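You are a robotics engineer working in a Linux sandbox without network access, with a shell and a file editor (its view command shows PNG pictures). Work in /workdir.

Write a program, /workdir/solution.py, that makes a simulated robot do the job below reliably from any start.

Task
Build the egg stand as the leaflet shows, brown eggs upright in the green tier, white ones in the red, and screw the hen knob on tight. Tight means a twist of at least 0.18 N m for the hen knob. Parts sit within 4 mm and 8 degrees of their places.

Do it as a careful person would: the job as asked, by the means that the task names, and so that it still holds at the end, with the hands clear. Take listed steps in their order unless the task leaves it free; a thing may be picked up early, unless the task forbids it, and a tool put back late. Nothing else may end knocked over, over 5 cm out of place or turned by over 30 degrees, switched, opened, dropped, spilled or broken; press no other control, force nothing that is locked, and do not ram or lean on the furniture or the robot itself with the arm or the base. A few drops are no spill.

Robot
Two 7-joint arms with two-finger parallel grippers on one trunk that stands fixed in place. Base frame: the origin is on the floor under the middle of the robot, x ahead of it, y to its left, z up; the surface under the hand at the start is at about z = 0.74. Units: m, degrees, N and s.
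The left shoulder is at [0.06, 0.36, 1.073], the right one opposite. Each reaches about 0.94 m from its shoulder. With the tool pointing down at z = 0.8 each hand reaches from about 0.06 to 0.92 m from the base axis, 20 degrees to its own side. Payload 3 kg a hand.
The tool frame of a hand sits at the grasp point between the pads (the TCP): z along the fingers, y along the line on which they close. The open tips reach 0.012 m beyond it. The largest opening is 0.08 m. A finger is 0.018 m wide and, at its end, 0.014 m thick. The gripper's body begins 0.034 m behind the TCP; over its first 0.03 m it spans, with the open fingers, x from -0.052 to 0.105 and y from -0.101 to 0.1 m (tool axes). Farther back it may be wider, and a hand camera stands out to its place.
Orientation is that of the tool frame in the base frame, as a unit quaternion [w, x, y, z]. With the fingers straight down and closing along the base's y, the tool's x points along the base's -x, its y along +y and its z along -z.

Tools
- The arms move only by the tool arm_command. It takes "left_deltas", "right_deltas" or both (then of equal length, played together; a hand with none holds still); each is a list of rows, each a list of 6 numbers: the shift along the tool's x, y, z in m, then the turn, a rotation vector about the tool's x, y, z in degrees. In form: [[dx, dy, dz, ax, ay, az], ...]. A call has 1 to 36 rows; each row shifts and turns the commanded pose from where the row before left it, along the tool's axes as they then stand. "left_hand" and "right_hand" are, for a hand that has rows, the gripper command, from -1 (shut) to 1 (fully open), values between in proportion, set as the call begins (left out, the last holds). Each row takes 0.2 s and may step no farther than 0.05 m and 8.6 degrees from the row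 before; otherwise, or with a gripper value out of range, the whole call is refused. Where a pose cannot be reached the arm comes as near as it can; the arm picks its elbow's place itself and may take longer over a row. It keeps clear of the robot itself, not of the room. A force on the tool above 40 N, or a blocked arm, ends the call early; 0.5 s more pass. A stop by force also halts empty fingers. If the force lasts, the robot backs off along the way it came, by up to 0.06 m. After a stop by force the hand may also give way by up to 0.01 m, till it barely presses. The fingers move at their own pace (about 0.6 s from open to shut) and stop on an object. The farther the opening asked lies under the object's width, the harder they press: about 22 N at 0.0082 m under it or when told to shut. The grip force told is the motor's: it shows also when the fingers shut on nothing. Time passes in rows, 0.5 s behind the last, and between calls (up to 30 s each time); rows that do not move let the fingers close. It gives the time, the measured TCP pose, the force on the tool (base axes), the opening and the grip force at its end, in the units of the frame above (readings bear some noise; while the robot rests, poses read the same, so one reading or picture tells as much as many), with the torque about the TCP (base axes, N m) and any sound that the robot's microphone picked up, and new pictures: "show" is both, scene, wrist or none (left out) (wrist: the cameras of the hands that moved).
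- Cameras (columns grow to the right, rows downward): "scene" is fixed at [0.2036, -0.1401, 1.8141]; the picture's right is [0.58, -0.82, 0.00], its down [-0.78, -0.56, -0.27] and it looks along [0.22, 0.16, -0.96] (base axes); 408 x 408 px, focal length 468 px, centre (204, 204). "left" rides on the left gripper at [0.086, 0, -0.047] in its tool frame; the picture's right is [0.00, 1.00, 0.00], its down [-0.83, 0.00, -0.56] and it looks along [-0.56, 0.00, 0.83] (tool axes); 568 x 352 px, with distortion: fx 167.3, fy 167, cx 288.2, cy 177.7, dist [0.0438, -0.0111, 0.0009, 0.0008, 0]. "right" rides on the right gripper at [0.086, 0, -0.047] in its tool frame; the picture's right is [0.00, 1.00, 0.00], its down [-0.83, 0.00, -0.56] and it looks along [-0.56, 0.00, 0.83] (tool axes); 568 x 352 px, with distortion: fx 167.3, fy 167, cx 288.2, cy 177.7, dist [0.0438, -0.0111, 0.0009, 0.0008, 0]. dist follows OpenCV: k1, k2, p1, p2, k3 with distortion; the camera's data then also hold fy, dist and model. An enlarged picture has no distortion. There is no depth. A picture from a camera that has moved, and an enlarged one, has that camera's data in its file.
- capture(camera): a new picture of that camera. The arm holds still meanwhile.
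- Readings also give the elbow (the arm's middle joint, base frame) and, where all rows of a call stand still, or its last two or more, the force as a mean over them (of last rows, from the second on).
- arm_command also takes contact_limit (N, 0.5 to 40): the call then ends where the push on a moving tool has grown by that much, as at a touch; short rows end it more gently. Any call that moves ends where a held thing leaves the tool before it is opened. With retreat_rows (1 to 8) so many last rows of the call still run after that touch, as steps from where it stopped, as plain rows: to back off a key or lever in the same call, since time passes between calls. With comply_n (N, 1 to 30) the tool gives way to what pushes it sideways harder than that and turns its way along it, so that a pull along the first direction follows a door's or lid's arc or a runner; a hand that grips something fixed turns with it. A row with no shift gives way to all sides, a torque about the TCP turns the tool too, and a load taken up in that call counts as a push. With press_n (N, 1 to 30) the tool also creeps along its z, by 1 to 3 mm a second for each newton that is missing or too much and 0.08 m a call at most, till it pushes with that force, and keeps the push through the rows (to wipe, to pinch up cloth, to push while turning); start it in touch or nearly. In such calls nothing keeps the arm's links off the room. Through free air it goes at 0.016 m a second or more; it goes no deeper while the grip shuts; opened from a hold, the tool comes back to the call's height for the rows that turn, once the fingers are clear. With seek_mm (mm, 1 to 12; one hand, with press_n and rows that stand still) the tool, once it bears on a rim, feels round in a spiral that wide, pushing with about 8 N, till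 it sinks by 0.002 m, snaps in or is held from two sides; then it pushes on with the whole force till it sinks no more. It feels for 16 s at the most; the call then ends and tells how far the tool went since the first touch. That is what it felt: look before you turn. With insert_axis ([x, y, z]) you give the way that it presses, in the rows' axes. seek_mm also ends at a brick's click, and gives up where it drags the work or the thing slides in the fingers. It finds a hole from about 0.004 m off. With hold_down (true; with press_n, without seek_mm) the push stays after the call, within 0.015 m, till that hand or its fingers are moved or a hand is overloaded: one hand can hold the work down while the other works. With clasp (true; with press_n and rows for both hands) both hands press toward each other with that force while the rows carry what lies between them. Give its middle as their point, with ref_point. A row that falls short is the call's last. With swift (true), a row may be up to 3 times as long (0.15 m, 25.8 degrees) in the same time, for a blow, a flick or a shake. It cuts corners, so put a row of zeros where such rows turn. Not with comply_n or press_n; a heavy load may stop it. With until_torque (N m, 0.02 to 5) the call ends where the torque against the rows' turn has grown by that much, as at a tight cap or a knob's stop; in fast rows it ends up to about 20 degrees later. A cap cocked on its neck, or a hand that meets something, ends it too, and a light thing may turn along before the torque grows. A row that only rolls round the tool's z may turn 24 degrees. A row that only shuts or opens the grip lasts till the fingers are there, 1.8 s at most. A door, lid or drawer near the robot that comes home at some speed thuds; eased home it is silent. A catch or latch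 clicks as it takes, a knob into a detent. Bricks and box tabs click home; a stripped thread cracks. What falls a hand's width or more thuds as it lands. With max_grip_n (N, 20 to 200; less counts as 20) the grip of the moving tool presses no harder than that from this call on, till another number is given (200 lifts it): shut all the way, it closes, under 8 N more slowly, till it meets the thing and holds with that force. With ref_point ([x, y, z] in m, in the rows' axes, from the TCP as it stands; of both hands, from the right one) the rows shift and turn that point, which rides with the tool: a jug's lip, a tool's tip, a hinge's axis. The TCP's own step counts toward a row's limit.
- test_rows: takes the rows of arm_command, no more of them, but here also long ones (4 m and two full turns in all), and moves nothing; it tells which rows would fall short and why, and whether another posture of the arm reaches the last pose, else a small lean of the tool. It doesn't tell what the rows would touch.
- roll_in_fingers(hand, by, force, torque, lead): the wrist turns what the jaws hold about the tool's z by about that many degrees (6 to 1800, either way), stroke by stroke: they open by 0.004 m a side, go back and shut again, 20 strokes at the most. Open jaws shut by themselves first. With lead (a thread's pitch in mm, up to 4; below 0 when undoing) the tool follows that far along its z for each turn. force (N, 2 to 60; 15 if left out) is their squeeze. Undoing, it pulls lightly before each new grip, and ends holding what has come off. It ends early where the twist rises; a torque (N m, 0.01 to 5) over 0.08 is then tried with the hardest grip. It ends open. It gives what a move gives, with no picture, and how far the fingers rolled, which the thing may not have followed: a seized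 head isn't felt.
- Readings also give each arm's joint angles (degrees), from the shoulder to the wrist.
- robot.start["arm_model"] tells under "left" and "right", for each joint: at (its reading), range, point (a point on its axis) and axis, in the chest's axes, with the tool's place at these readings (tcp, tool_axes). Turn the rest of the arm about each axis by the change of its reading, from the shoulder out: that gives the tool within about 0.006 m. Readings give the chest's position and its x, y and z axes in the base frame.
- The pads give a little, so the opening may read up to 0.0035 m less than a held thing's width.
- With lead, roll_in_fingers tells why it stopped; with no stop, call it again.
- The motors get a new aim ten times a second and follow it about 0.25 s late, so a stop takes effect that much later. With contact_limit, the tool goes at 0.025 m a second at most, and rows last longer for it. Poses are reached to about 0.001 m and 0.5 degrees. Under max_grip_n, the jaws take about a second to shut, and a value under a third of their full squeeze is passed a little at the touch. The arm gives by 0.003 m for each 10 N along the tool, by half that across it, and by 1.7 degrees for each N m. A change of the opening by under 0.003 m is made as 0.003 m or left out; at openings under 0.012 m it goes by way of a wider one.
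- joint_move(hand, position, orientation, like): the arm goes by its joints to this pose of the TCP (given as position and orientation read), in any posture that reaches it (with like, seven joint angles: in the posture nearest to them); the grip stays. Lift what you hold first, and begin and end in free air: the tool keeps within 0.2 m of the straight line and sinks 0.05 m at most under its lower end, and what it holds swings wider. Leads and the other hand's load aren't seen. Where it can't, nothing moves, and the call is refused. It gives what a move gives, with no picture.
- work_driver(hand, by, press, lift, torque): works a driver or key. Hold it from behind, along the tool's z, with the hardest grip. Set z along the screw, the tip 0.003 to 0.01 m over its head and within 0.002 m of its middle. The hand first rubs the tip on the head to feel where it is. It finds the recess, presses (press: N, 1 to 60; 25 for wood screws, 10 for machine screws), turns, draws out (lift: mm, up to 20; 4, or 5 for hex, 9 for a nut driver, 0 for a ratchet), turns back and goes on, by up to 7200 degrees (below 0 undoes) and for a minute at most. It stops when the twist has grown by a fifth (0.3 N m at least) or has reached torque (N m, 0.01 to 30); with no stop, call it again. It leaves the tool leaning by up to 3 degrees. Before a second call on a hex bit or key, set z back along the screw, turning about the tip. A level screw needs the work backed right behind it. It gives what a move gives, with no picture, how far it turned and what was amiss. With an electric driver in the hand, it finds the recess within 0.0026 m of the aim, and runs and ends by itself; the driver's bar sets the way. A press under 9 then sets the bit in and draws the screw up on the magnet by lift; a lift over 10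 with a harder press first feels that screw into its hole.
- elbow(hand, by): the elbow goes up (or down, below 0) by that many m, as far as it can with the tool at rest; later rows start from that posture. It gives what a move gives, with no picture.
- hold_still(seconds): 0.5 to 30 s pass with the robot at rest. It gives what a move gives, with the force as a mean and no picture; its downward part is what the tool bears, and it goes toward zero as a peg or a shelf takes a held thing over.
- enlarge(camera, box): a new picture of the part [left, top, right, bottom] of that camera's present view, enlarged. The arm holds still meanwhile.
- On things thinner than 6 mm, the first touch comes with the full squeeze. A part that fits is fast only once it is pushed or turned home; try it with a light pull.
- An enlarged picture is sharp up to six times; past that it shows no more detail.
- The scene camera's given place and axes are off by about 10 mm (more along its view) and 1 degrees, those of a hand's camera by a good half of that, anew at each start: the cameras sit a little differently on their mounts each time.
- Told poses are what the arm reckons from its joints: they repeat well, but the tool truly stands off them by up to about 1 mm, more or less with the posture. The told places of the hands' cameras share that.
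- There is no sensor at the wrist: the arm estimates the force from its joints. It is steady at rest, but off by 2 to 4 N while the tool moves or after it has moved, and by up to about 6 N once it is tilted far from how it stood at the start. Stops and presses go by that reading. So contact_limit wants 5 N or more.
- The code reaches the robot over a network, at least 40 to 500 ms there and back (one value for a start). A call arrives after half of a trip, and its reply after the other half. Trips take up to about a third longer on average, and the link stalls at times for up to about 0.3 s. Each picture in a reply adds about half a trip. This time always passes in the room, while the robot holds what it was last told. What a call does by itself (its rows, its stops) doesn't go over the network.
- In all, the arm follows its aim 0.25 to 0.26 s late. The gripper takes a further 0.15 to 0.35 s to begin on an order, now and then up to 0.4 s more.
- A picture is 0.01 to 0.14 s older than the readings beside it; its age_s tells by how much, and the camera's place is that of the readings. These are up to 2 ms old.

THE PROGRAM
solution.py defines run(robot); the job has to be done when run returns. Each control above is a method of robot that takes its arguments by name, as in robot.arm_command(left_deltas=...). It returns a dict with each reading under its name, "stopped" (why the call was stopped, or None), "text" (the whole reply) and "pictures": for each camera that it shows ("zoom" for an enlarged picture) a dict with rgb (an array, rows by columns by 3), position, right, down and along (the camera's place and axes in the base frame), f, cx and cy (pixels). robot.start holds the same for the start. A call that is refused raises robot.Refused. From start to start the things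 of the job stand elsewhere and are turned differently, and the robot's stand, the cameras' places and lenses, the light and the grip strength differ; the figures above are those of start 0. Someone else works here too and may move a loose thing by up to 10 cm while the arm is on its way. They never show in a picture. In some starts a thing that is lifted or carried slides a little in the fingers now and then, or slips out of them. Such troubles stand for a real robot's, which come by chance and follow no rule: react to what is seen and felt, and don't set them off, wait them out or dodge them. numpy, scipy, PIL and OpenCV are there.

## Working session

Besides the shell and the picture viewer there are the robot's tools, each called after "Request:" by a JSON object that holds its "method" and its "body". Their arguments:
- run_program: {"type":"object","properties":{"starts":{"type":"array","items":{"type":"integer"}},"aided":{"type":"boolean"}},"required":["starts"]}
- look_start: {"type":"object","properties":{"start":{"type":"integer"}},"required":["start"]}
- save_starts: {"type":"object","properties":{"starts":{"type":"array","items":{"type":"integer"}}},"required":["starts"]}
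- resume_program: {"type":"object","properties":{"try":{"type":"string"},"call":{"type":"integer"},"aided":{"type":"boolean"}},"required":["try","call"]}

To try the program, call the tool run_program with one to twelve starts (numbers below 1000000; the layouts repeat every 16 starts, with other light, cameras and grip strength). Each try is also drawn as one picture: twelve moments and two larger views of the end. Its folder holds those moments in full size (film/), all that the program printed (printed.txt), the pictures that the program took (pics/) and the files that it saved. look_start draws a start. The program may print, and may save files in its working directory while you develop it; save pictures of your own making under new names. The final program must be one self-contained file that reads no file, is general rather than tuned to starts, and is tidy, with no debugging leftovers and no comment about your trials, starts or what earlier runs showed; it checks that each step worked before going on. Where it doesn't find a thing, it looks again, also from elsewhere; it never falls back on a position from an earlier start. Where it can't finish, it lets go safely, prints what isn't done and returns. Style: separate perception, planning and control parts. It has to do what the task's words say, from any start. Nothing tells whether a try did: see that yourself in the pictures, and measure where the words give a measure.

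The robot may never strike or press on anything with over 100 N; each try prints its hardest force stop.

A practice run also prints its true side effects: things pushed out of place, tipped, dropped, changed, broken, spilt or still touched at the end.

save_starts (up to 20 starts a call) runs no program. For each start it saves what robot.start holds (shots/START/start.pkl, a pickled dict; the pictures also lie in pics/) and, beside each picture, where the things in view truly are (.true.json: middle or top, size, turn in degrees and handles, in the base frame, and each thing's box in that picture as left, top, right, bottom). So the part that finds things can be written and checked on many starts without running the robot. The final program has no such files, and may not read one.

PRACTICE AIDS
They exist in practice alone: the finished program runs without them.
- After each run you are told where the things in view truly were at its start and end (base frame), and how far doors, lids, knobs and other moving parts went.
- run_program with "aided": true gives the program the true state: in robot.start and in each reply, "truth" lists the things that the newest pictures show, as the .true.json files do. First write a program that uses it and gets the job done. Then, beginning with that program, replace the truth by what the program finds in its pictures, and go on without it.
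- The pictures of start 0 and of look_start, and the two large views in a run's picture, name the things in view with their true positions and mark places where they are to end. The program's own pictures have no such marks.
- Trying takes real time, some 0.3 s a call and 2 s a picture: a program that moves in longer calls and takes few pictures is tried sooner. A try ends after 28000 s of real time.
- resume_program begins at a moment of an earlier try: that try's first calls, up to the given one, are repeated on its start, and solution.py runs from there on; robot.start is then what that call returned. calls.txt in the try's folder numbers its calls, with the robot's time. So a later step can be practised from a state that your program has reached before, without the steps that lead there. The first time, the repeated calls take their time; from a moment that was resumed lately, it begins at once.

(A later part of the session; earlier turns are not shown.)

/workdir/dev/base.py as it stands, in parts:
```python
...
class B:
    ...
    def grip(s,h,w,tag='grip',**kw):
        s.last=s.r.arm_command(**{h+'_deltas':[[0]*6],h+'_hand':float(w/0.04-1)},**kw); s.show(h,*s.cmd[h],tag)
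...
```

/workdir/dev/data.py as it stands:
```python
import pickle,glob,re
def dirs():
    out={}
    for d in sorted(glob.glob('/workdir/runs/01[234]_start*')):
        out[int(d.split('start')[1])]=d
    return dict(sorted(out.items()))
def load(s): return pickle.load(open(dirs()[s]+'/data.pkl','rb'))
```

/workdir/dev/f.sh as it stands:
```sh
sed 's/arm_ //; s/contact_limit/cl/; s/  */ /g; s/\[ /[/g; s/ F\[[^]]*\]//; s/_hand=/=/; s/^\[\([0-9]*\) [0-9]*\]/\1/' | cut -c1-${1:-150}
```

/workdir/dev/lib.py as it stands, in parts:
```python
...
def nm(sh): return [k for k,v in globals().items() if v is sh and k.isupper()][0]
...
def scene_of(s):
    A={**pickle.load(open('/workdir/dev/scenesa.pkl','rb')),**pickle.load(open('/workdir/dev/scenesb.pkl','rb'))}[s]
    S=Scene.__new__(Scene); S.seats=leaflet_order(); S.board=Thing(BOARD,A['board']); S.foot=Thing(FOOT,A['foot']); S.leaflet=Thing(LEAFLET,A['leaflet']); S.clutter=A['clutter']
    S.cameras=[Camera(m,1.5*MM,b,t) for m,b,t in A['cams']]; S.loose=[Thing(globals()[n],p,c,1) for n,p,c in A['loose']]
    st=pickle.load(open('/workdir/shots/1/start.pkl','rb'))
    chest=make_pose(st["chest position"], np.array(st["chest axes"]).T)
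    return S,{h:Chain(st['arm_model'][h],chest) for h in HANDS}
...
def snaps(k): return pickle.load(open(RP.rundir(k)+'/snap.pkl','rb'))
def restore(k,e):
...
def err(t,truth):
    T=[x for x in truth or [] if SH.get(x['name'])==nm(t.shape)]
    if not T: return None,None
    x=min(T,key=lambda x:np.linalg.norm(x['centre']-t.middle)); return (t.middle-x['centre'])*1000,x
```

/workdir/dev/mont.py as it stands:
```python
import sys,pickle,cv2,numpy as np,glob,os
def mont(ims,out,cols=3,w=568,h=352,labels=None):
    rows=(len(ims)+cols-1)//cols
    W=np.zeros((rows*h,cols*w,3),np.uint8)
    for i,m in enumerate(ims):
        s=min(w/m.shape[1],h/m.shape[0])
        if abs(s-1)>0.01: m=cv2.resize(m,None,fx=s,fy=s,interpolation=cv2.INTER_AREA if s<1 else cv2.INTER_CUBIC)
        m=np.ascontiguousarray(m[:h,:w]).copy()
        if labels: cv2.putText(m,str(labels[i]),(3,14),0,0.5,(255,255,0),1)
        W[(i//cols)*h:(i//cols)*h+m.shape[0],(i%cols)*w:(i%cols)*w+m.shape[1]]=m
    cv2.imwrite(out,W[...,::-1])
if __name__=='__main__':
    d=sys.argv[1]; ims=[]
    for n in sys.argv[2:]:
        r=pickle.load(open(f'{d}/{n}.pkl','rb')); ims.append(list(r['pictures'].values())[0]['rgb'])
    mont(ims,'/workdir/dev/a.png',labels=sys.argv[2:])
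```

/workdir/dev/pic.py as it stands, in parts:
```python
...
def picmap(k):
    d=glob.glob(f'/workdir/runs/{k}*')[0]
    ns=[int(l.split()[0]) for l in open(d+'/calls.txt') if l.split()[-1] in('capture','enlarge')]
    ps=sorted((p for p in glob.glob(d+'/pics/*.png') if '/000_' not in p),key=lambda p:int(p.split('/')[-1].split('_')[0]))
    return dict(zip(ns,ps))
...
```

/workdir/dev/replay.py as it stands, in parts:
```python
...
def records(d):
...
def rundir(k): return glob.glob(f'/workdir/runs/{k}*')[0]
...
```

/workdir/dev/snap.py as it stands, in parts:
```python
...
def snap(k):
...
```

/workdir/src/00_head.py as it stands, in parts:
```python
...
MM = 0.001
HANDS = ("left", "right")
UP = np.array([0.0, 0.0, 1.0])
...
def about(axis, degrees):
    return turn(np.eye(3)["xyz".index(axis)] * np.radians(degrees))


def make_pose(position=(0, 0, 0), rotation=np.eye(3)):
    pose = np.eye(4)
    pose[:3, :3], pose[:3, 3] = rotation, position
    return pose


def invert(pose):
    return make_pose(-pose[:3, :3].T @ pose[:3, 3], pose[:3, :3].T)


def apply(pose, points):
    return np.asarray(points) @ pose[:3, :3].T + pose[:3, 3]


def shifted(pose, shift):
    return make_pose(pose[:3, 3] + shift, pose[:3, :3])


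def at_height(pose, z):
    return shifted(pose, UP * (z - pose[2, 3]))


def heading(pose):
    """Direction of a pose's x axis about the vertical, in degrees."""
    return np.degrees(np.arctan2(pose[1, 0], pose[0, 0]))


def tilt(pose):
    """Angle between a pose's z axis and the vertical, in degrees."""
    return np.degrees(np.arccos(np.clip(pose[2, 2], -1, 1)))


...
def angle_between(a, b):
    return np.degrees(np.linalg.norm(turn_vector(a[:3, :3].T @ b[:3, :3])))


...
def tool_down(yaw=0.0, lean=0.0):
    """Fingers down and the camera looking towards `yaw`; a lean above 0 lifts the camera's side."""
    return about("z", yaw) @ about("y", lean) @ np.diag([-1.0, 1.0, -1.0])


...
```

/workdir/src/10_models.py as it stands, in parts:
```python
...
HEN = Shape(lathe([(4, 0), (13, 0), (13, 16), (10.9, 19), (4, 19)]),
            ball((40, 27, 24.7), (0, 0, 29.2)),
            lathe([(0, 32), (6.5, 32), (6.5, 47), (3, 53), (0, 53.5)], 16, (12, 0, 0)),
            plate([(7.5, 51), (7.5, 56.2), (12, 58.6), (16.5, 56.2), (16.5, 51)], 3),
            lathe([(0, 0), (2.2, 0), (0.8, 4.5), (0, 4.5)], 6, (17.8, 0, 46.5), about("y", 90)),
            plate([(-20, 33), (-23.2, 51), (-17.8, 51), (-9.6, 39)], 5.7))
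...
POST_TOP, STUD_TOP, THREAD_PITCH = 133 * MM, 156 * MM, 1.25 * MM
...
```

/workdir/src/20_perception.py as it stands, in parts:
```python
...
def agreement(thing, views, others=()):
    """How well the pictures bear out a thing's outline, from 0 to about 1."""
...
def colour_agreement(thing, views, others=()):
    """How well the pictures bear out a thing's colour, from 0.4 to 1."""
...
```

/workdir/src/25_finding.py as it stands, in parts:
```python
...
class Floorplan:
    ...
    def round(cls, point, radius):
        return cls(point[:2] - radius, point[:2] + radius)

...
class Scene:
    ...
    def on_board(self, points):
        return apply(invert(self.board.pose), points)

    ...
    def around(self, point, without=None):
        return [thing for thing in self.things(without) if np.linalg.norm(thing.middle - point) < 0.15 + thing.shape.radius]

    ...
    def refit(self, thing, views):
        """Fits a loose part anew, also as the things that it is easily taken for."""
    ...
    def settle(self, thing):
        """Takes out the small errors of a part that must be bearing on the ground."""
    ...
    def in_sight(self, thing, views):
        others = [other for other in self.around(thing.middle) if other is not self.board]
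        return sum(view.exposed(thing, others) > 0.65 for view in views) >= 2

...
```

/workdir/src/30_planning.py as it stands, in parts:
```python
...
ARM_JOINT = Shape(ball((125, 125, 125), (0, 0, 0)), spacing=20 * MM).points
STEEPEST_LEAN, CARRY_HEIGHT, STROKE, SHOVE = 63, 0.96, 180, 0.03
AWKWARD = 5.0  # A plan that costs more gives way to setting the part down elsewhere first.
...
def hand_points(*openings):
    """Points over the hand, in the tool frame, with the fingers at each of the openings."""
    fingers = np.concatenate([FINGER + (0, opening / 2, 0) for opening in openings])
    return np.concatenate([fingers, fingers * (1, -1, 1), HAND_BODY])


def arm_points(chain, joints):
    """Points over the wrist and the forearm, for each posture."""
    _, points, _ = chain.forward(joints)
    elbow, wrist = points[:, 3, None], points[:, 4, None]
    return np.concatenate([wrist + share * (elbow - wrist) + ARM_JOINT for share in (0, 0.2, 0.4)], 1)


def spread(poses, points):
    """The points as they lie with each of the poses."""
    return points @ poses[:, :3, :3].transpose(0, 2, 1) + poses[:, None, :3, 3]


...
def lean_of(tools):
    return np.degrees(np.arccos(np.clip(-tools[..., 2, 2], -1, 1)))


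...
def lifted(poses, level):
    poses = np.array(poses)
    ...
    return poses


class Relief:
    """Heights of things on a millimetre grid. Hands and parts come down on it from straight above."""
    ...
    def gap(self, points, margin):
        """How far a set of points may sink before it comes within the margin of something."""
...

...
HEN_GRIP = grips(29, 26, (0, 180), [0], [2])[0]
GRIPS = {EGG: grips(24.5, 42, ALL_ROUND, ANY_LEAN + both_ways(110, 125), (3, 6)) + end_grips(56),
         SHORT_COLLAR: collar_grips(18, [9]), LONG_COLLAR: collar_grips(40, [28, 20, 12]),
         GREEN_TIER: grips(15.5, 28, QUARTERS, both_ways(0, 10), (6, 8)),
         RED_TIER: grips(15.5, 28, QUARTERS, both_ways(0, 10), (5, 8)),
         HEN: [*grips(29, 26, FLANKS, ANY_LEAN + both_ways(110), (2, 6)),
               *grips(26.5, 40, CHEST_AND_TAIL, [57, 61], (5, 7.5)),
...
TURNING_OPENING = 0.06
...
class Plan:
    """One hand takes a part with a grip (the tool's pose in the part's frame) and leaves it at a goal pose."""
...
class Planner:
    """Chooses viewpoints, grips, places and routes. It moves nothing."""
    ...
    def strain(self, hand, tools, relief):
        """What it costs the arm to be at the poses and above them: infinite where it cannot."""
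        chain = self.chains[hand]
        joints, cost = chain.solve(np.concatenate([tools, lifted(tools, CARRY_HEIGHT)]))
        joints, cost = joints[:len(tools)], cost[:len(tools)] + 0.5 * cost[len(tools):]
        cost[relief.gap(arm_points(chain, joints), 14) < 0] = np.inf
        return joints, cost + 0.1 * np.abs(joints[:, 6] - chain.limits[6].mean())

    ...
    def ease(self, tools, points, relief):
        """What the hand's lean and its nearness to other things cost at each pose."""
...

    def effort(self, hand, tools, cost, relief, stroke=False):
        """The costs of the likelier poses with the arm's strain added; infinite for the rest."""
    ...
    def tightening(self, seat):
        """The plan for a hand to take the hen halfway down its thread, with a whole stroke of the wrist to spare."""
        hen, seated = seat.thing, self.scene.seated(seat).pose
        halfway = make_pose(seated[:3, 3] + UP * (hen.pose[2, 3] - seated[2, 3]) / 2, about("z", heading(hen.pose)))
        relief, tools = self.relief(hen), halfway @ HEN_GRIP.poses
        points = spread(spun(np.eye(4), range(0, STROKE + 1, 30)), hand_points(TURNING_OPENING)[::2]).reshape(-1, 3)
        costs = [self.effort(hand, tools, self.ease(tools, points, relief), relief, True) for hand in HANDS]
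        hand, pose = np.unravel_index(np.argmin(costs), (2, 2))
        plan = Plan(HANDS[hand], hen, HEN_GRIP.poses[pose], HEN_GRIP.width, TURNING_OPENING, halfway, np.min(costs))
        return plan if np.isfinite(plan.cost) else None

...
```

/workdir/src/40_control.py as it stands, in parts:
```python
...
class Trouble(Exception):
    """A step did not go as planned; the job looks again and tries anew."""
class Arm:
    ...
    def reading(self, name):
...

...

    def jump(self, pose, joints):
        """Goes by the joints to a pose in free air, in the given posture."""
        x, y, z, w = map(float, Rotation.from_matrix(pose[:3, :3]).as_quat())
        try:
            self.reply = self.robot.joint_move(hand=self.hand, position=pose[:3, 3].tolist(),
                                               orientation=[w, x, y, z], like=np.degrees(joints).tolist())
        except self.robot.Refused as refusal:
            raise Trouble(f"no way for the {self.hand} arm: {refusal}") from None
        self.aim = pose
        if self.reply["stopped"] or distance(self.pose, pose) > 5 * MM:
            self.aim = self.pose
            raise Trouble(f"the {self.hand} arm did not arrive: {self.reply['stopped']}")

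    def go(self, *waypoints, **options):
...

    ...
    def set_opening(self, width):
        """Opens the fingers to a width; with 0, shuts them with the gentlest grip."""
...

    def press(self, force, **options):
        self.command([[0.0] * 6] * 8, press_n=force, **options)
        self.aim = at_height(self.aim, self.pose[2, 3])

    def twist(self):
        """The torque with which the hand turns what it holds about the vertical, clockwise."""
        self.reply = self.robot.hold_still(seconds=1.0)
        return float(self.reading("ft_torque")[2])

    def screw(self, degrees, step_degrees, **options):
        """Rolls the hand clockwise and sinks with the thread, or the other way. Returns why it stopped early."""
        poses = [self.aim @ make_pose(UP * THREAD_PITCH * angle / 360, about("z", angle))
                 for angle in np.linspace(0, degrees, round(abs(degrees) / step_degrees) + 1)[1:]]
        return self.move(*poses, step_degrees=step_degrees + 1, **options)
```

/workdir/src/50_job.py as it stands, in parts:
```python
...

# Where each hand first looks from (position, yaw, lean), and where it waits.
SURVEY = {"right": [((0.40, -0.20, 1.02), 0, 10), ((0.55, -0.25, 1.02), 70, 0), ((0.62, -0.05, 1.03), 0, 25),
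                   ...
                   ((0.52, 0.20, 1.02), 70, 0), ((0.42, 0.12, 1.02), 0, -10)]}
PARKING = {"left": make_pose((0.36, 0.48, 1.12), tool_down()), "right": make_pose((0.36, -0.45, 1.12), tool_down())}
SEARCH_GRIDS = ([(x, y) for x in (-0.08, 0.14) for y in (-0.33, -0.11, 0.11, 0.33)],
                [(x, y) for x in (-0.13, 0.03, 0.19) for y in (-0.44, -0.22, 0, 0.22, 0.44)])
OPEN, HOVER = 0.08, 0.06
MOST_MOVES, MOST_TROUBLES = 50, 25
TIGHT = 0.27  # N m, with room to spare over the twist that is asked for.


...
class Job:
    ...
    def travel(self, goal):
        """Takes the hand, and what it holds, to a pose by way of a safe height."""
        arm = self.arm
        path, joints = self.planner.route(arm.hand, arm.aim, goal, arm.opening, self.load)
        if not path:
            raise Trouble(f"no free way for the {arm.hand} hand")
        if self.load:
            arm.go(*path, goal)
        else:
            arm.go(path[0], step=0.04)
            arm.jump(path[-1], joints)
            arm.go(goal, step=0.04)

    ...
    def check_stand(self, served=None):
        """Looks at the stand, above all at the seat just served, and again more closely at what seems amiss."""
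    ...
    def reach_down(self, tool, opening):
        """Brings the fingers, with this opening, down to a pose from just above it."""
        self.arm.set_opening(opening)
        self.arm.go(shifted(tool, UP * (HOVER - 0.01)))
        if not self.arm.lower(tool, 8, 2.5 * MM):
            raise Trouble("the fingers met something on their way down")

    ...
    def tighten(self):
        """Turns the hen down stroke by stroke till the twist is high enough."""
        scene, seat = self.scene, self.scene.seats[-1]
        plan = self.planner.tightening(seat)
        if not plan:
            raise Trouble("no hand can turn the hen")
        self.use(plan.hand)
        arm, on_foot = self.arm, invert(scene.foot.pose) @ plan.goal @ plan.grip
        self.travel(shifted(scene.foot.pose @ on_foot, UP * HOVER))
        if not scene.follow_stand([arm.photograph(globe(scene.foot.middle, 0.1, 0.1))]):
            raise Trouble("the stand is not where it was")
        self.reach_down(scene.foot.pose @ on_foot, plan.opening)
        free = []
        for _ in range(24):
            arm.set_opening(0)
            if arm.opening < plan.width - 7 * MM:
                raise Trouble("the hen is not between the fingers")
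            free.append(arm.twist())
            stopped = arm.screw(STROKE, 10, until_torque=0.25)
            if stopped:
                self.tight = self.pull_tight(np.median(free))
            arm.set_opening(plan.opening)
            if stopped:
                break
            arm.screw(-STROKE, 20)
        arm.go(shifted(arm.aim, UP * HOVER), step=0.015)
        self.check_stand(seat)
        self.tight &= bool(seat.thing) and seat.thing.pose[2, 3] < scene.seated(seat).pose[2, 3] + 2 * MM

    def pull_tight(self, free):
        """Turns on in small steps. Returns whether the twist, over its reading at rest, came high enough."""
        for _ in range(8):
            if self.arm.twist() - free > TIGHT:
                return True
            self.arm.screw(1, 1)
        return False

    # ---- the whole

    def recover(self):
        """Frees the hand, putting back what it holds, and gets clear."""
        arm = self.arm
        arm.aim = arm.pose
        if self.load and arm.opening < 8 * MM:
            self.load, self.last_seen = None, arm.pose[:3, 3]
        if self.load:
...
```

```bash
cd /workdir; grep -i -n "twist\|torque" runs/011_start0/printed.txt | cut -c1-220 | head -20; tail -30 runs/011_start0/printed.txt | cut -c1-200; ls runs/012_start0; tail -22 runs/012_start0/printed.txt | cut -c1-200
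```

```text
53:12 z 0.9263 0.9264 ang 2.3 0.1 0.07 0.05 [0.0, 1.7, -0.8] 0.0252 stopped in row 2 (left hand): the torque grew by the amount asked; the commanded pose is now the measured one
0 z 0.9293 0.9289 ang 179.8 0.11 0.07 0.07 [-5.8, 0.3, 6.0] 0.0248 None
1 z 0.9266 0.9259 ang 179.9 0.09 0.06 0.06 [-1.5, -1.8, -4.6] 0.0252 None
2 z 0.9264 0.9259 ang 179.9 0.13 0.14 0.18 [1.8, 2.7, 0.2] 0.0248 None
3 z 0.9266 0.9259 ang 179.8 0.09 0.22 0.15 [-0.3, 0.7, -0.6] 0.0248 None
4 z 0.9268 0.9259 ang 179.8 0.06 0.1 0.07 [-1.5, 3.4, 0.1] 0.0248 None
5 z 0.9263 0.9256 ang 180.0 0.0 0.1 0.11 [0.5, 0.8, -3.3] 0.0248 None
6 z 0.9263 0.9259 ang 179.9 0.07 0.06 0.08 [-2.8, 0.5, -1.5] 0.0245 None
7 z 0.9263 0.9258 ang 180.0 0.02 0.05 0.03 [-1.6, 1.8, -4.7] 0.0248 None
8 z 0.9267 0.926 ang 180.0 0.09 0.04 0.04 [-0.6, 0.6, 0.2] 0.0248 None
9 z 0.9266 0.926 ang 180.0 0.13 0.07 0.05 [-1.4, 0.6, 0.4] 0.0248 None
10 z 0.9265 0.9258 ang 179.9 0.21 0.09 0.08 [-0.1, 1.5, -3.3] 0.0252 None
11 z 0.9262 0.9257 ang 179.9 0.15 0.12 0.09 [-1.1, 1.9, -3.9] 0.0252 None
12 z 0.9263 0.9264 ang 2.3 0.1 0.07 0.05 [0.0, 1.7, -0.8] 0.0252 stopped in row 2 (left hand): the torque grew by the amount asked; the commanded pose is now the measured one
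   T hen knob [0.561, 0.136, 0.92] 44.0 0 [0.891, 0.95]
   T egg stand foot [0.561, 0.136, 0.827] -111.0 0 [0.749, 0.905]
more 4.3 0.41 0.42 0.0248 []
more 7.2 0.53 0.47 0.0248 []
[('egg stand foot', -111.0), ('hen knob', 40.0)]
more 10.1 0.57 0.53 0.0256 []
more 13.1 0.5 0.46 0.0256 []
[('egg stand foot', -112.0), ('hen knob', 39.0)]
more 16.1 0.53 0.41 0.0263 []
more 19.3 0.58 0.57 0.0259 []
[('egg stand foot', -112.0), ('hen knob', 39.0)]
more 21.9 0.64 0.64 0.0266 []
more 24.9 0.71 0.65 0.0277 []
[('egg stand foot', -113.0), ('hen knob', 38.0)]
grip l [0.561 0.136 0.926] e [ 0.   0.  -3.3] 25.8 F [0.9, 1.0, 0.0] w 0.0598 0.0 q [18, 12, 6, 127, -2, 41, 39]
[0.01, 0.13, 0.11]
[{'name': 'hen knob', 'centre': [0.56, 0.135, 0.92], 'size': [0.047, 0.027, 0.059], 'yaw': 38.0, 'tilt': 0, 'foot_top_z': [0.891, 0.95]}]
calls.txt
data.pkl
film
film.png
pics
printed.txt
solution.py
no view short collar
left [-10.  -8.   0. 146.  -0.  42. -50.] [ -6.  -8.  -4. 146.  -1.  42. -50.] [0.] 59.0
left [  0.  -8.   0. 146.  -0.  42.  50.] [ -3.  -8.   4. 146.   1.  42.  50.] [0.] 63.4
left [  7.  -9.   0. 146.  -0.  43. -50.] [  8.  -9.  -1. 146.  -0.  43. -50.] [0.] 67.7
left [ 17.  -9.   0. 146.  -0.  43.  50.] [ 15.  -9.   2. 146.   0.  43.  50.] [0.] 72.0
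left [ -8. -30.   0. 167.  -0.  44. -45.] [ -7. -30.  -1. 166.  -0.  44. -45.] [0.7016611] 76.3
left [ -7. -31.   0. 167.  -0.  44.  45.] [ -7. -30.   1. 166.   1.  44.  45.] [0.70194126] 80.4
left [-22. -43.   0. 150.  -0.  73. -22.] [-22. -43.   0. 150.   0.  73. -22.] [0.04554357] 83.8
right [46. 30.  0. 91.  0. 59. 52.] [46. 30.  1. 91. -0. 59. 52.] [0.] 87.4
right [45. 29.  0. 93.  0. 58. -0.] [44. 29.  0. 93. -0. 58.  0.] [0.] 90.6
right [ 43.  30.   0.  91.   0.  59. -52.] [ 42.  30.   2.  90.  -1.  59. -51.] [0.] 93.8
right [ 62. -12.   0. 151.   0.  41.  50.] [ 60. -12.   2. 151.   1.  41.  50.] [0.07564522] 98.3
right [ 51. -12.   0. 151.   0.  41. -51.] [ 52. -12.  -1. 151.  -0.  41. -50.] [0.07564439] 102.7
right [ 54.  -4.   0. 141.   0.  43.  50.] [ 50.  -4.   4. 142.   0.  43.  50.] [0.] 107.0
right [ 44.  -4.   0. 141.   0.  43. -50.] [ 47.  -4.  -3. 142.  -0.  43. -50.] [0.] 111.4
right [ 26.  20.   0. 108.   0.  53.  49.] [ 27.  20.  -0. 108.   0.  53.  49.] [0.] 115.7
right [ 19.  20.   0. 108.   0.  53. -49.] [ 18.  20.   2. 108.  -1.  53. -48.] [0.] 119.9
right [ 36.  19.   0. 107.   0.  54.  49.] [ 36.  19.   0. 107.  -0.  54.  49.] [0.] 124.2
right [ 29.  19.   0. 107.   0.  54. -49.] [ 27.  19.   2. 107.  -0.  54. -48.] [0.] 128.5
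right [ 33. -31.   0. 164.   0.  47.  45.] [ 32. -31.   0. 164.   0.  47.  46.] [0.60657445] 132.8
right [ 32. -31.   0. 164.   0.  47. -45.] [ 33. -31.  -1. 164.  -1.  47. -45.] [0.60657373] 136.9
right [-17. -45.   0. 151.   0.  74. -17.] [-16. -45.  -1. 151.  -0.  74. -16.] [0.09564111] 140.2
```

```bash
cd /workdir; cat dev/pic.py dev/snap.py dev/ev_search.py; sed -n 70,140p dev/lib.py; (time python dev/snap.py 018_start50) 2>&1 | tail -5
```

```text
import sys,glob,cv2
sys.path.insert(0,'/workdir/dev')
from mont import mont
def picmap(k):
    d=glob.glob(f'/workdir/runs/{k}*')[0]
    ns=[int(l.split()[0]) for l in open(d+'/calls.txt') if l.split()[-1] in('capture','enlarge')]
    ps=sorted((p for p in glob.glob(d+'/pics/*.png') if '/000_' not in p),key=lambda p:int(p.split('/')[-1].split('_')[0]))
    return dict(zip(ns,ps))
if __name__=='__main__':
    ims=[];lab=[]
    for a in sys.argv[1:]:
        if '_' in a: M=picmap(a); continue
        n=max(x for x in M if x<=int(a)); ims.append(cv2.imread(M[n])[...,::-1]); lab.append(n)
    mont(ims,'/workdir/dev/a.png',labels=lab,cols=3 if len(ims)>4 else 2)
"""Replays a run with its own program and saves the scene and the arguments at each perception step."""
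import sys, pickle, copy, os
sys.path.insert(0,'/workdir/dev')
from replay import *
import numpy as np
def snap(k):
    out=[]
    def patch(G):
        shapes={id(v):n for n,v in G.items() if isinstance(v,G['Shape'])}
        def th(t): return t and (shapes[id(t.shape)],t.pose.copy(),t.colour,t.score)
        init=G['View'].__init__
        def vinit(self,picture,camera,tool,opening):
            self.n=G['_S']['n']; init(self,picture,camera,tool,opening)
        G['View'].__init__=vinit
        def enc(S,a):
            if isinstance(a,G['View']): return ('view',a.n,S.cameras.index(a.camera),a.tool.copy(),a.opening)
            if isinstance(a,G['Thing']): return ('loose',S.loose.index(a)) if a in S.loose else ('thing',th(a))
            if isinstance(a,G['Seat']): return ('seat',S.seats.index(a))
            if isinstance(a,G['Floorplan']): return ('plan',(a.x[0,0],a.y[0,0]),(a.x[-1,-1]+1e-4,a.y[-1,-1]+1e-4))
            if isinstance(a,(list,tuple)): return ('list',[enc(S,x) for x in a])
            return ('raw',a)
        depth=[0]
        def hook(cls,name):
            f=getattr(cls,name)
            def g(self,*a,**kw):
                S=self if cls is G['Scene'] else self.scene
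                if not depth[0]:
                    out.append(dict(n=G['_S']['n'],name=name,args=[enc(S,x) for x in a],kw=kw,truth=G['_S']['truth'],
                      board=th(S.board),foot=th(S.foot),leaflet=th(S.leaflet),clutter=S.clutter,loose=[th(t) for t in S.loose],seats=[th(s.thing) for s in S.seats],
                      cams=[(c.mount.copy(),c.doubt,c.board_warmth,c.table_warmth) for c in S.cameras]))
                depth[0]+=1
                try: return f(self,*a,**kw)
                finally: depth[0]-=1
            setattr(cls,name,g)
        for n in ('update','confirm','find_in_hand','find_foot','doubts','review','follow_stand'):
            if hasattr(G['Scene'],n): hook(G['Scene'],n)
        hook(G['Planner'],'decide')
    G=replay(k,patch=patch)
    pickle.dump(out,open(rundir(k)+'/snap.pkl','wb'))
    return G
if __name__=='__main__':
    for k in sys.argv[1:]: snap(k)
import sys; sys.path.insert(0,'/workdir/dev')
import replay as RP, numpy as np, io, contextlib
import lib
def truth_of(k):
    T=[]
    for name,kw,r in RP.records(RP.rundir(k)):
        for t in (r.get('truth') or []) if isinstance(r,dict) else []:
            if 'centre' in t and not any(t['name']==u['name'] and np.linalg.norm(np.array(t['centre'])-u['centre'])<0.005 for u in T): T.append({**t,'centre':np.array(t['centre'])})
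    return T
if __name__=='__main__':
  for k in sys.argv[1:]:
    import snap
    with contextlib.redirect_stdout(io.StringIO()): G=snap.snap(k)
    S=G['JOB'].scene; names={id(v):n for n,v in G.items() if isinstance(v,G['Shape'])}
    th=[lib.Thing(getattr(lib,names[id(t.shape)]),t.pose,t.colour,t.score) for t in S.loose+[S.foot]]
    print(k,G['_S']['n'],open(RP.rundir(k)+'/log.txt').read().split('surveyed')[1].split('\n')[0].split('ERR')[1][:40],lib.compare(th,truth_of(k),True),flush=True)
    return S,{h:Chain(st['arm_model'][h],chest) for h in HANDS}
def desc(p): return f"{p.hand[0]} {p.cost:.1f} w{p.width*1000:.0f}/{p.opening*1000:.0f} L{lean_of(p.thing.pose@p.grip):.0f}>{lean_of(p.goal@p.grip):.0f}"
import replay as RP, functools
@functools.lru_cache(2)
def recs(k): return list(RP.records(RP.rundir(k)))
@functools.lru_cache(50)
def snaps(k): return pickle.load(open(RP.rundir(k)+'/snap.pkl','rb'))
def restore(k,e):
    if isinstance(e,tuple): e=[x for x in snaps(k) if (x['n'],x['name'])==e][0]
    th=lambda t:t and Thing(globals()[t[0]],t[1].copy(),t[2],t[3])
    S=Scene.__new__(Scene); S.seats=leaflet_order(); S.board,S.foot,S.leaflet,S.clutter=th(e['board']),th(e['foot']),th(e['leaflet']),e['clutter']
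    S.loose=[th(t) for t in e['loose']]; S.cameras=[Camera(m.copy(),*r) for m,*r in e['cams']]
    for s,t in zip(S.seats,e['seats']): s.thing=th(t)
    def dec(a):
        if a[0]=='view':
            v=View(list(recs(k)[a[1]][2]['pictures'].values())[0],S.cameras[a[2]],a[3],a[4]); v.n=a[1]; return v
        return {'loose':lambda:S.loose[a[1]],'thing':lambda:th(a[1]),'seat':lambda:S.seats[a[1]],'plan':lambda:Floorplan(a[1],a[2]),'list':lambda:[dec(x) for x in a[1]],'raw':lambda:a[1]}[a[0]]()
    return S,[dec(a) for a in e['args']],e
def chains_of(k):
    st=recs(k)[0][2]; chest=make_pose(st["chest position"], np.array(st["chest axes"]).T)
    return {h:Chain(st['arm_model'][h],chest) for h in HANDS}
def err(t,truth):
    T=[x for x in truth or [] if SH.get(x['name'])==nm(t.shape)]
    if not T: return None,None
    x=min(T,key=lambda x:np.linalg.norm(x['centre']-t.middle)); return (t.middle-x['centre'])*1000,x
calls 514 clock 1012 real 112 cpu 114

real	1m53.340s
user	1m52.690s
sys	0m1.609s
```

```bash
cd /workdir; (python dev/snap.py 018_start33 > /tmp/snap33.txt 2>&1 &) ; python dev/pic.py 018_start33 595 597 663 665 731 733
```

```text
(no output)
```

View /workdir/dev/a.png

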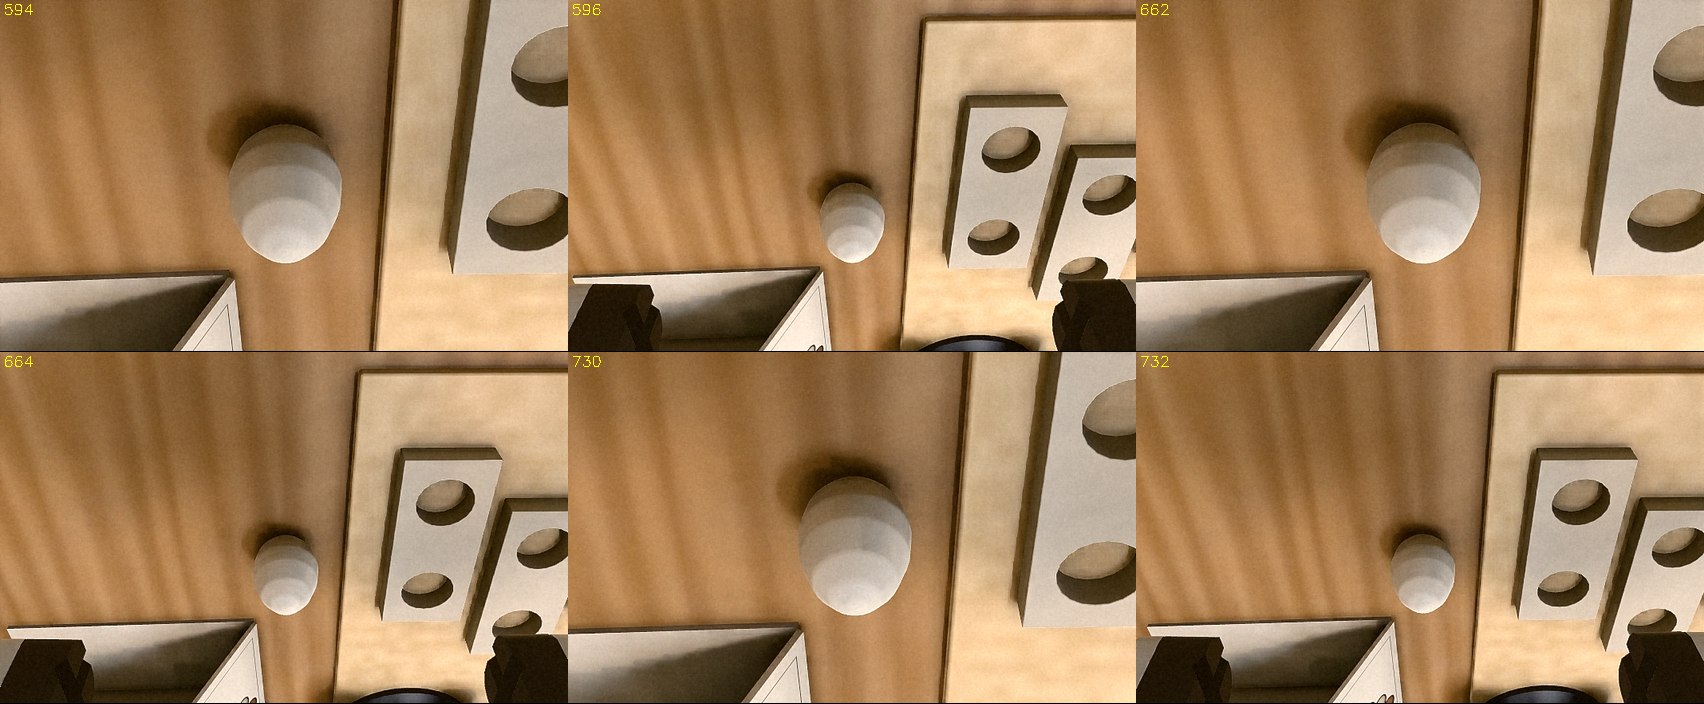

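```bash
cd /workdir; cat > dev/t1.py <<'EOF'
from lib import *
k='018_start33'
S,_,e=restore('018_start50',snaps('018_start50')[0]) if 0 else (0,0,0)
import time
while not glob.glob(RP.rundir(k)+'/snap.pkl'): time.sleep(20)
EOF
sleep 500; cat /tmp/snap33.txt; tail -1 /tmp/replay.txt | cut -c1-80
```

```text
[665 1440] search
```

```bash
cd /workdir; python - <<'EOF'
import sys; sys.path.insert(0,'/workdir/dev')
from replay import *
import numpy as np
np.set_printoptions(precision=2,suppress=True,linewidth=170)
last=None
for n,(name,kw,r) in enumerate(records(rundir('018_start33'))):
    if isinstance(r,str):
        print(n,kw['hand'],np.array(kw['position']),np.array(kw['orientation']),np.array(kw['like']).round(),'\n   from',last['right_position'],last['right_joint angles'],'left',last['left_position'],last['left_joint angles'])
    elif 'left_position' in r: last=r
    if n>400: break
EOF
grep -v "^\[[0-9 ]*\]      " runs/018_start33/log.txt | bash dev/f.sh 170 | awk '$1>=225 && $1<=243'; cat runs/018_start33/log.txt | bash dev/f.sh 170 | awk '$1>=229 && $1<=243' | grep "^[0-9]* [lr] "
```

```text
285 right [0.29 0.38 0.96] [ 0.1  -0.26  0.96  0.03] [ 74.  42.   0.  75. -10.  55.  49.] 
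   from [0.4895, 0.2614, 0.9603] [54.4, 38.3, -0.4, 81.7, 9.5, 50.8, -41.4] left [0.3601, 0.4801, 1.1199] [-22.2, -43.1, 0.3, 150.0, 0.2, 73.2, -22.0]
336 right [0.29 0.38 0.96] [ 0.1  -0.26  0.96  0.03] [ 74.  42.   0.  75. -10.  55.  49.] 
   from [0.4891, 0.2614, 0.9595] [54.2, 38.1, -0.2, 82.2, 9.2, 50.1, -41.2] left [0.3602, 0.4796, 1.1197] [-22.1, -43.1, 0.3, 150.0, 0.2, 73.2, -22.0]
382 right [0.29 0.38 0.96] [ 0.1  -0.26  0.96  0.03] [ 74.  42.   0.  75. -10.  55.  49.] 
   from [0.4894, 0.2618, 0.96] [53.7, 38.4, 0.6, 81.6, 8.2, 50.7, -40.6] left [0.3602, 0.4797, 1.1198] [-22.0, -43.1, 0.2, 150.0, 0.1, 73.2, -21.9]
225 anew(4s) aside r c4.2 w42/58 L17>0 egg:b [499.9 135.2 769.2] t107 -> [491.1 153.5 769.6] | egg:b [500 135 769] t107.4 s0.67 ERR[-0.1 -0.8 1.2] tt105
229 confirm True egg:b [500 136 769] t107.4 s0.67 ERR[0.1 0.4 1.2] tt105
236 in hand shift[-1. -0. 1.] turn0.5 egg:b [476 179 809] t89.9 s0.72 ERR[-0.3 0.7 -0.1] tt87
242 === ADVANCE brown egg
242 search
230 r right=0.45 [502.1 136. 833.1] w58.6 Tz0.21 
232 r cl=8 [502.2 137.1 773.3] w58.6 Tz0.31 
233 r right=-1 [502.1 137.2 773.3] w40.9 Tz0.31 
238 r cl=5 [478.8 173.4 781.5] w40.9 Tz0.10 STOP touch
240 r cl=5 [479.3 174.5 774.4] w40.9 Tz0.26 STOP touch
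241 r right=0.45 [479.3 174.5 774.4] w58.0 Tz0.25 
```

```bash
cd /workdir; cat > dev/ev_score.py <<'EOF'
from lib import *
import collections
k=sys.argv[1]; step=int(sys.argv[2]); R=collections.defaultdict(list)
for e in [e for e in snaps(k) if e['name']=='update'][::step]:
    S,(V,plan),e=restore(k,e)
    if not V: continue
    for t in S.loose:
        if S.in_sight(t,V):
            S.refit(t,V); d,x=err(t,e['truth']); o=S.around(t.middle,t)
            ok=d is not None and np.linalg.norm(d)<3
            R[nm(t.shape),t.colour,ok].append((agreement(t,V,o),colour_agreement(t,V,o),e['n']))
for key,v in sorted(R.items()):
    v=np.array(v); print(key,len(v),'edge',np.percentile(v[:,0],[0,10,50,100]),'col',np.percentile(v[:,1],[0,10,50]),v[np.argmin(v[:,0]*v[:,1]),2])
EOF
cd dev; python ev_score.py 018_start50 1; cat /tmp/snap33.txt; tail -1 /tmp/replay.txt | cut -c1-80
```

```text
('EGG', 'brown', np.True_) 6 edge [0.72 0.75 0.82 0.89] col [1. 1. 1.] 222.0
('EGG', 'white', np.True_) 8 edge [0.62 0.69 0.79 0.86] col [1. 1. 1.] 54.0
('GREEN_TIER', 'green', np.True_) 3 edge [0.49 0.55 0.79 0.88] col [1. 1. 1.] 50.0
('HEN', 'white', np.True_) 2 edge [0.8  0.8  0.8  0.81] col [1. 1. 1.] 42.0
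('LONG_COLLAR', 'brown', np.True_) 1 edge [0.81 0.81 0.81 0.81] col [1. 1. 1.] 247.0
('RED_TIER', 'red', np.True_) 2 edge [0.84 0.85 0.85 0.85] col [1. 1. 1.] 70.0
('SHORT_COLLAR', 'brown', np.True_) 3 edge [0.6  0.63 0.75 0.79] col [1. 1. 1.] 86.0
[665 1440] search
```

```bash
cd /workdir; cat dev/simplan.py dev/sp.sh; cat /tmp/snap33.txt; tail -1 /tmp/replay.txt | cut -c1-80; ps aux | grep snap | head -3
```

```text
from lib import *
for s in map(int,sys.argv[1:]):
    S,ch=scene_of(s); P=Planner(S,ch); t0=time.time(); log=[]
    for t in S.loose: S.settle(t)
    def routes(p):
        a=p.thing.pose@p.grip; b=p.goal@p.grip
        r,_=P.route(p.hand,shifted(a,UP*0.03),shifted(b,UP*0.03),p.width,Thing(p.thing.shape,invert(p.grip)))
        return ' NOROUTE' if r is None else ''
    n=0
    for seat in S.seats:
        while not seat.thing and n<21:
            n+=1
            p=P.decide(seat)
            if not p: log.append('STUCK '+seat.name); S.loose.remove(P.allotment()[seat]); seat.thing=S.seated(seat); break
            if P.viewpoints(p.thing.middle,p.hand)[0] is None: log.append('NOVIEW')
            S.loose.remove(p.thing); r=routes(p)
            if p.kind!='to_seat': log.append(f'[{S.seats.index(seat)}]{p.kind[:2]}:{p.seat.name[:7]} t{tilt(p.thing.pose):.0f}>{tilt(p.goal):.0f} '+desc(p)+r); S.loose.append(p.thing.moved(p.goal)); continue
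            if p.cost>3.5 or r or lean_of(p.goal@p.grip)>17: log.append(seat.name[:7]+' '+desc(p)+r)
            seat.thing=S.seated(seat)
    print(s%16,'%.0fs'%(time.time()-t0),n,' | '.join(dict.fromkeys(log))[:420],flush=True)
export OMP_NUM_THREADS=1; cd /workdir/dev; timeout 560 python simplan.py 0 17 18 19 20 21 22 23 > o1.txt 2>&1 & timeout 560 python simplan.py 24 25 26 27 28 29 30 31 > o2.txt 2>&1; wait; cat o1.txt o2.txt
[665 1440] search
agent     5462  0.0  0.0   4320  2640 ?        S    04:51   0:00 grep snap
```

```bash
cd /workdir; python - <<'EOF'
import re
def sub(f,a,b):
    s=open(f).read(); assert s.count(a)==1,(f,a,s.count(a)); open(f,'w').write(s.replace(a,b))
# control
sub('src/40_control.py','''    def jump(self, pose, joints):
        """Goes by the joints to a pose in free air, in the given posture."""
''','''    def jump(self, pose, joints, path=()):
        """Goes by the joints to a pose in free air, in the given posture; if that is refused, along the path."""
''')
sub('src/40_control.py','''        except self.robot.Refused as refusal:
            raise Trouble(f"no way for the {self.hand} arm: {refusal}") from None
''','''        except self.robot.Refused:
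            return self.go(*path, pose, step=0.04)
''')
sub('src/40_control.py','''    def press(self, force, **options):''','''    def release(self, width):
        """Opens the fingers from a hold. Returns the clockwise twist that they had borne, free of the reading's offset."""
        before = self.reading("ft_torque")[2]
        self.set_opening(width)
        self.aim = make_pose(self.pose[:3, 3], self.aim[:3, :3])
        return before - self.reading("ft_torque")[2]

    def press(self, force, **options):''')
sub('src/40_control.py','''    def twist(self):
        """The torque with which the hand turns what it holds about the vertical, clockwise."""
        self.reply = self.robot.hold_still(seconds=1.0)
        return float(self.reading("ft_torque")[2])

''','')
sub('src/40_control.py','''                 for angle in np.linspace(0, degrees, round(abs(degrees) / step_degrees) + 1)[1:]]''','''                 for angle in np.linspace(0, degrees, int(np.ceil(abs(degrees) / step_degrees)) + 1)[1:]]''')
# planning
sub('src/50_job.py','''PARKING = {"left": make_pose((0.36, 0.48, 1.12), tool_down()), "right": make_pose((0.36, -0.45, 1.12), tool_down())}
''','')
sub('src/50_job.py','# Where each hand first looks from (position, yaw, lean), and where it waits.','# Where each hand first looks from: position, yaw and lean.')
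sub('src/30_planning.py','''STEEPEST_LEAN, CARRY''','''PARKING = {"left": make_pose((0.30, 0.50, 1.12), tool_down()), "right": make_pose((0.30, -0.47, 1.12), tool_down())}
STEEPEST_LEAN, CARRY''')
sub('src/30_planning.py','''        cost[relief.gap(arm_points(chain, joints), 14) < 0] = np.inf
''','''        waiting = next(pose for other, pose in PARKING.items() if other != hand)
        apart = np.linalg.norm((spread(tools, np.outer((0, -0.25), UP)) - waiting[:3, 3])[..., :2], axis=2).min(1)
        cost[(relief.gap(arm_points(chain, joints), 14) < 0) | (apart < 0.27)] = np.inf
''')
sub('src/50_job.py','arm.jump(path[-1], joints)','arm.jump(path[-1], joints, path)')
sub('src/50_job.py','''        arm.set_opening(opening)
        if seat:''','''        arm.release(opening)
        if seat:''')
s=open('src/50_job.py').read()
a=s.index('        free = []\n'); b=s.index('    # ---- the whole')
s=s[:a]+'''        start, lowest = arm.aim, apply(scene.seated(seat).pose, plan.grip[:3, 3])[2]
        for _ in range(MOST_STROKES):
            self.tight = self.stroke(plan)
            if self.tight:
                break
            start = at_height(start, max(lowest, start[2, 3] - THREAD_PITCH * STROKE / 360))
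            arm.go(start @ make_pose(rotation=about("z", STROKE / 2)), start, step_degrees=20)
        arm.go(shifted(arm.aim, UP * HOVER), step=0.015)
        self.check_stand(seat)
        self.tight &= bool(seat.thing) and seat.thing.pose[2, 3] < scene.seated(seat).pose[2, 3] + 2 * MM

    def stroke(self, plan):
        """Gives the hen half a turn, or less if it comes tight on the way. Ends open and returns whether it did."""
        arm, start, left = self.arm, self.arm.aim, STROKE
        while left > 0:
            arm.set_opening(0)
            if arm.opening < plan.width - 7 * MM:
                raise Trouble("the hen is not between the fingers")
            resists = arm.screw(left, 10, until_torque=0.25)
            left = min(left, STROKE - angle_between(start, arm.aim)) - LAST_PULL if resists else 0
            if resists:
                arm.screw(LAST_PULL, 2)
            if arm.release(plan.opening) > TIGHT and resists:
                return True
        return False

'''+s[b:]
s=s.replace('''MOST_MOVES, MOST_TROUBLES = 50, 25
TIGHT = 0.27  # N m, with room to spare over the twist that is asked for.
''','''MOST_MOVES, MOST_TROUBLES, MOST_STROKES = 50, 25, 20
TIGHT = 0.26  # N m, with room to spare over the twist that is asked for.
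LAST_PULL = 10  # Degrees that the hand turns on once the hen resists; the pads give by most of that.
''')
open('src/50_job.py','w').write(s)
sub('src/30_planning.py','''        """The plan for a hand to take the hen halfway down its thread, with a whole stroke of the wrist to spare."""
        hen, seated = seat.thing, self.scene.seated(seat).pose
        halfway = make_pose(seated[:3, 3] + UP * (hen.pose[2, 3] - seated[2, 3]) / 2, about("z", heading(hen.pose)))
        relief, tools = self.relief(hen), halfway @ HEN_GRIP.poses
''','''        """The plan for a hand to take the hen on the stud, with a whole stroke of the wrist to spare."""
        hen = seat.thing
        pose = lifted(make_pose(self.scene.seated(seat).pose[:3, 3], about("z", heading(hen.pose))), hen.pose[2, 3])
        relief, tools = self.relief(hen), pose @ HEN_GRIP.poses
''')
sub('src/30_planning.py','''        hand, pose = np.unravel_index(np.argmin(costs), (2, 2))
        plan = Plan(HANDS[hand], hen, HEN_GRIP.poses[pose], HEN_GRIP.width, TURNING_OPENING, halfway, np.min(costs))
''','''        hand, side = np.unravel_index(np.argmin(costs), (2, 2))
        plan = Plan(HANDS[hand], hen, HEN_GRIP.poses[side], HEN_GRIP.width, TURNING_OPENING, pose, np.min(costs))
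''')
EOF
sleep 420; tail -1 /tmp/replay.txt | cut -c1-80
```

```text
[1045 2433] search
```

```bash
cd /workdir; ls runs/016_start45/film | head -20; grep -n "hen" runs/016_start45/log.txt | head -5 | cut -c1-200; cd dev; cat > t2.py <<'EOF'
from lib import *
S,ch=scene_of(29); P=Planner(S,ch)
h=[t for t in S.loose if t.shape is HEN][0]; S.settle(h)
print(h.pose.round(3)); print('board',S.on_board(h.middle),'leaflet',apply(invert(S.leaflet.pose),h.middle), 'foot',S.foot.middle, heading(S.board.pose), heading(S.leaflet.pose))
for t in S.loose: print(nm(t.shape),t.middle,round(tilt(t.pose)), np.linalg.norm(t.middle-h.middle).round(3))
p=apply(invert(S.leaflet.pose),h.points); print(p.min(0)*1000,p.max(0)*1000); p=S.on_board(h.points); print(p.min(0)*1000,p.max(0)*1000)
EOF
python t2.py
```

```text
00_0s.png
01_6s.png
02_21s.png
03_28s.png
04_39s.png
05_46s.png
06_62s.png
07_75s.png
08_99s.png
09_114s.png
10_129s.png
11_132s.png
5:[60 131] missing 0 ['green_tier:g 0.00', 'hen:w 0.67']
[[ 0.6   0.8  -0.1   0.79]
 [-0.19  0.02 -0.98  0.17]
 [-0.78  0.61  0.16  0.75]
 [ 0.    0.    0.    1.  ]]
board [ 0.17 -0.12  0.01] leaflet [-0.16 -0.15  0.02] foot [0.66 0.24 0.83] 0.04155803284075355 3.125673875668455
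GREEN_TIER [0.69 0.5  0.76] 0 0.372
RED_TIER [0.53 0.5  0.76] 0 0.44
SHORT_COLLAR [0.49 0.36 0.76] 0 0.372
EGG [0.52 0.06 0.78] 0 0.286
EGG [ 0.58 -0.05  0.78] 0 0.282
EGG [ 0.66 -0.01  0.78] 0 0.207
EGG [0.72 0.02 0.78] 0 0.137
LONG_COLLAR [0.76 0.34 0.77] 0 0.202
EGG [0.48 0.14 0.78] 0 0.311
EGG [0.58 0.02 0.78] 0 0.237
EGG [0.58 0.12 0.78] 0 0.21
EGG [0.8  0.01 0.77] 0 0.136
SHORT_COLLAR [0.49 0.2  0.76] 0 0.302
HEN [0.79 0.14 0.76] 81 0.0
[-180.7  -179.42   -0.9 ] [-144.07 -116.76   40.01]
[ 151.82 -150.57   -8.95] [186.24 -88.25  31.95]
```

```bash
cd /workdir/dev; cat > t2.py <<'EOF'
from lib import *
S,ch=scene_of(29); P=Planner(S,ch)
h=[t for t in S.loose if t.shape is HEN][0]; S.settle(h)
relief=P.relief(h); own=Relief(h.points)
for g in GRIPS[HEN]:
    picks=h.pose@g.poses; ok=lean_of(picks)<63
    if not ok.any(): continue
    picks=picks[ok]; pts=hand_points(g.opening,g.width)
    c=P.ease(picks,pts,relief); gap=relief.gap(spread(picks,pts),3); og=own.gap(spread(picks,hand_points(g.opening)),2)
    i=np.argmax(np.minimum(gap,og))
    if min(gap[i],og[i])>-0.004: print(f'w{g.width*1000:.0f}/{g.opening*1000:.0f} lean{g.lean} c{g.cost:.1f} L{lean_of(picks[i]):.0f} gap{gap[i]*1000:.1f} own{og[i]*1000:.1f} ease{c[i]:.1f}',[P.effort(hd,picks[i:i+1],c[i:i+1],relief)[0].round(1) for hd in HANDS])
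EOF
python t2.py; python -c "
import sys; sys.path.insert(0,'.')
from pic import *
M=picmap('016_start45'); print(sorted(M))"; grep -n "search\|decide" ../runs/016_start45/log.txt | head
```

```text
[6, 8, 10, 12, 14, 17, 19, 21, 23, 25, 28, 30, 33, 35, 37, 39, 41, 43, 45, 47, 49, 51, 54, 56, 58, 60]
4:[35 53] search
```

```bash
cd /workdir/dev; sed -i 's/>-0.004/>-0.013/' t2.py; python t2.py | sort -t p -k2 | head -24; cat > t3.py <<'EOF'
from lib import *
from pic import picmap
import json
M=picmap('016_start45')
mont([cv2.imread(M[n])[...,::-1] for n in (10,21,45,47,49,51)],'/workdir/dev/a.png',cols=3)
EOF
python t3.py
```

```text
w58/74 lean90 c4.0 L25 gap-10.4 own4.7 easeinf [np.float64(inf), np.float64(inf)]
w58/74 lean-90 c4.8 L12 gap-4.8 own16.8 easeinf [np.float64(inf), np.float64(inf)]
w58/74 lean90 c4.8 L25 gap-6.8 own8.4 easeinf [np.float64(inf), np.float64(inf)]
w58/74 lean-90 c4.0 L12 gap-8.7 own12.2 easeinf [np.float64(inf), np.float64(inf)]
```

Request:
{"method": "look_start", "body": {"start": 29}}

```text
clock: 0.0
left_position: [0.5129, 0.2922, 1.0615]
left_orientation: [-0.001, 0.001, 1.0, 0.0]
left_wrist_force: [0.0, 0.0, 0.0]
left_ft_torque: [0.0, 0.0, 0.0]
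left_gripper_width: 0.08
left_grip_force: 0.1
left_joint angles: [3.7, -14.7, 4.7, 136.2, 1.4, 58.6, 7.4]
left_elbow: [0.0592, 0.3531, 1.4]
right_position: [0.4783, -0.0818, 1.0436]
right_orientation: [0.0, 0.001, 1.0, 0.0]
right_wrist_force: [0.0, 0.0, 0.0]
right_ft_torque: [0.0, 0.0, 0.0]
right_gripper_width: 0.08
right_grip_force: 0.1
right_joint angles: [28.8, -6.0, 4.8, 129.7, 0.6, 56.2, 33.2]
right_elbow: [0.0988, -0.33, 1.3961]
chest position: [-0.0001, -0.0, 1.073]
chest axes: [[1.0, -0.0004, 0.0], [0.0004, 1.0, 0.0], [0.0, 0.0, 1.0]]
pictures: runs/019_start29/pics/000_scene.png, runs/019_start29/pics/000_right.png, runs/019_start29/pics/000_left.png
```

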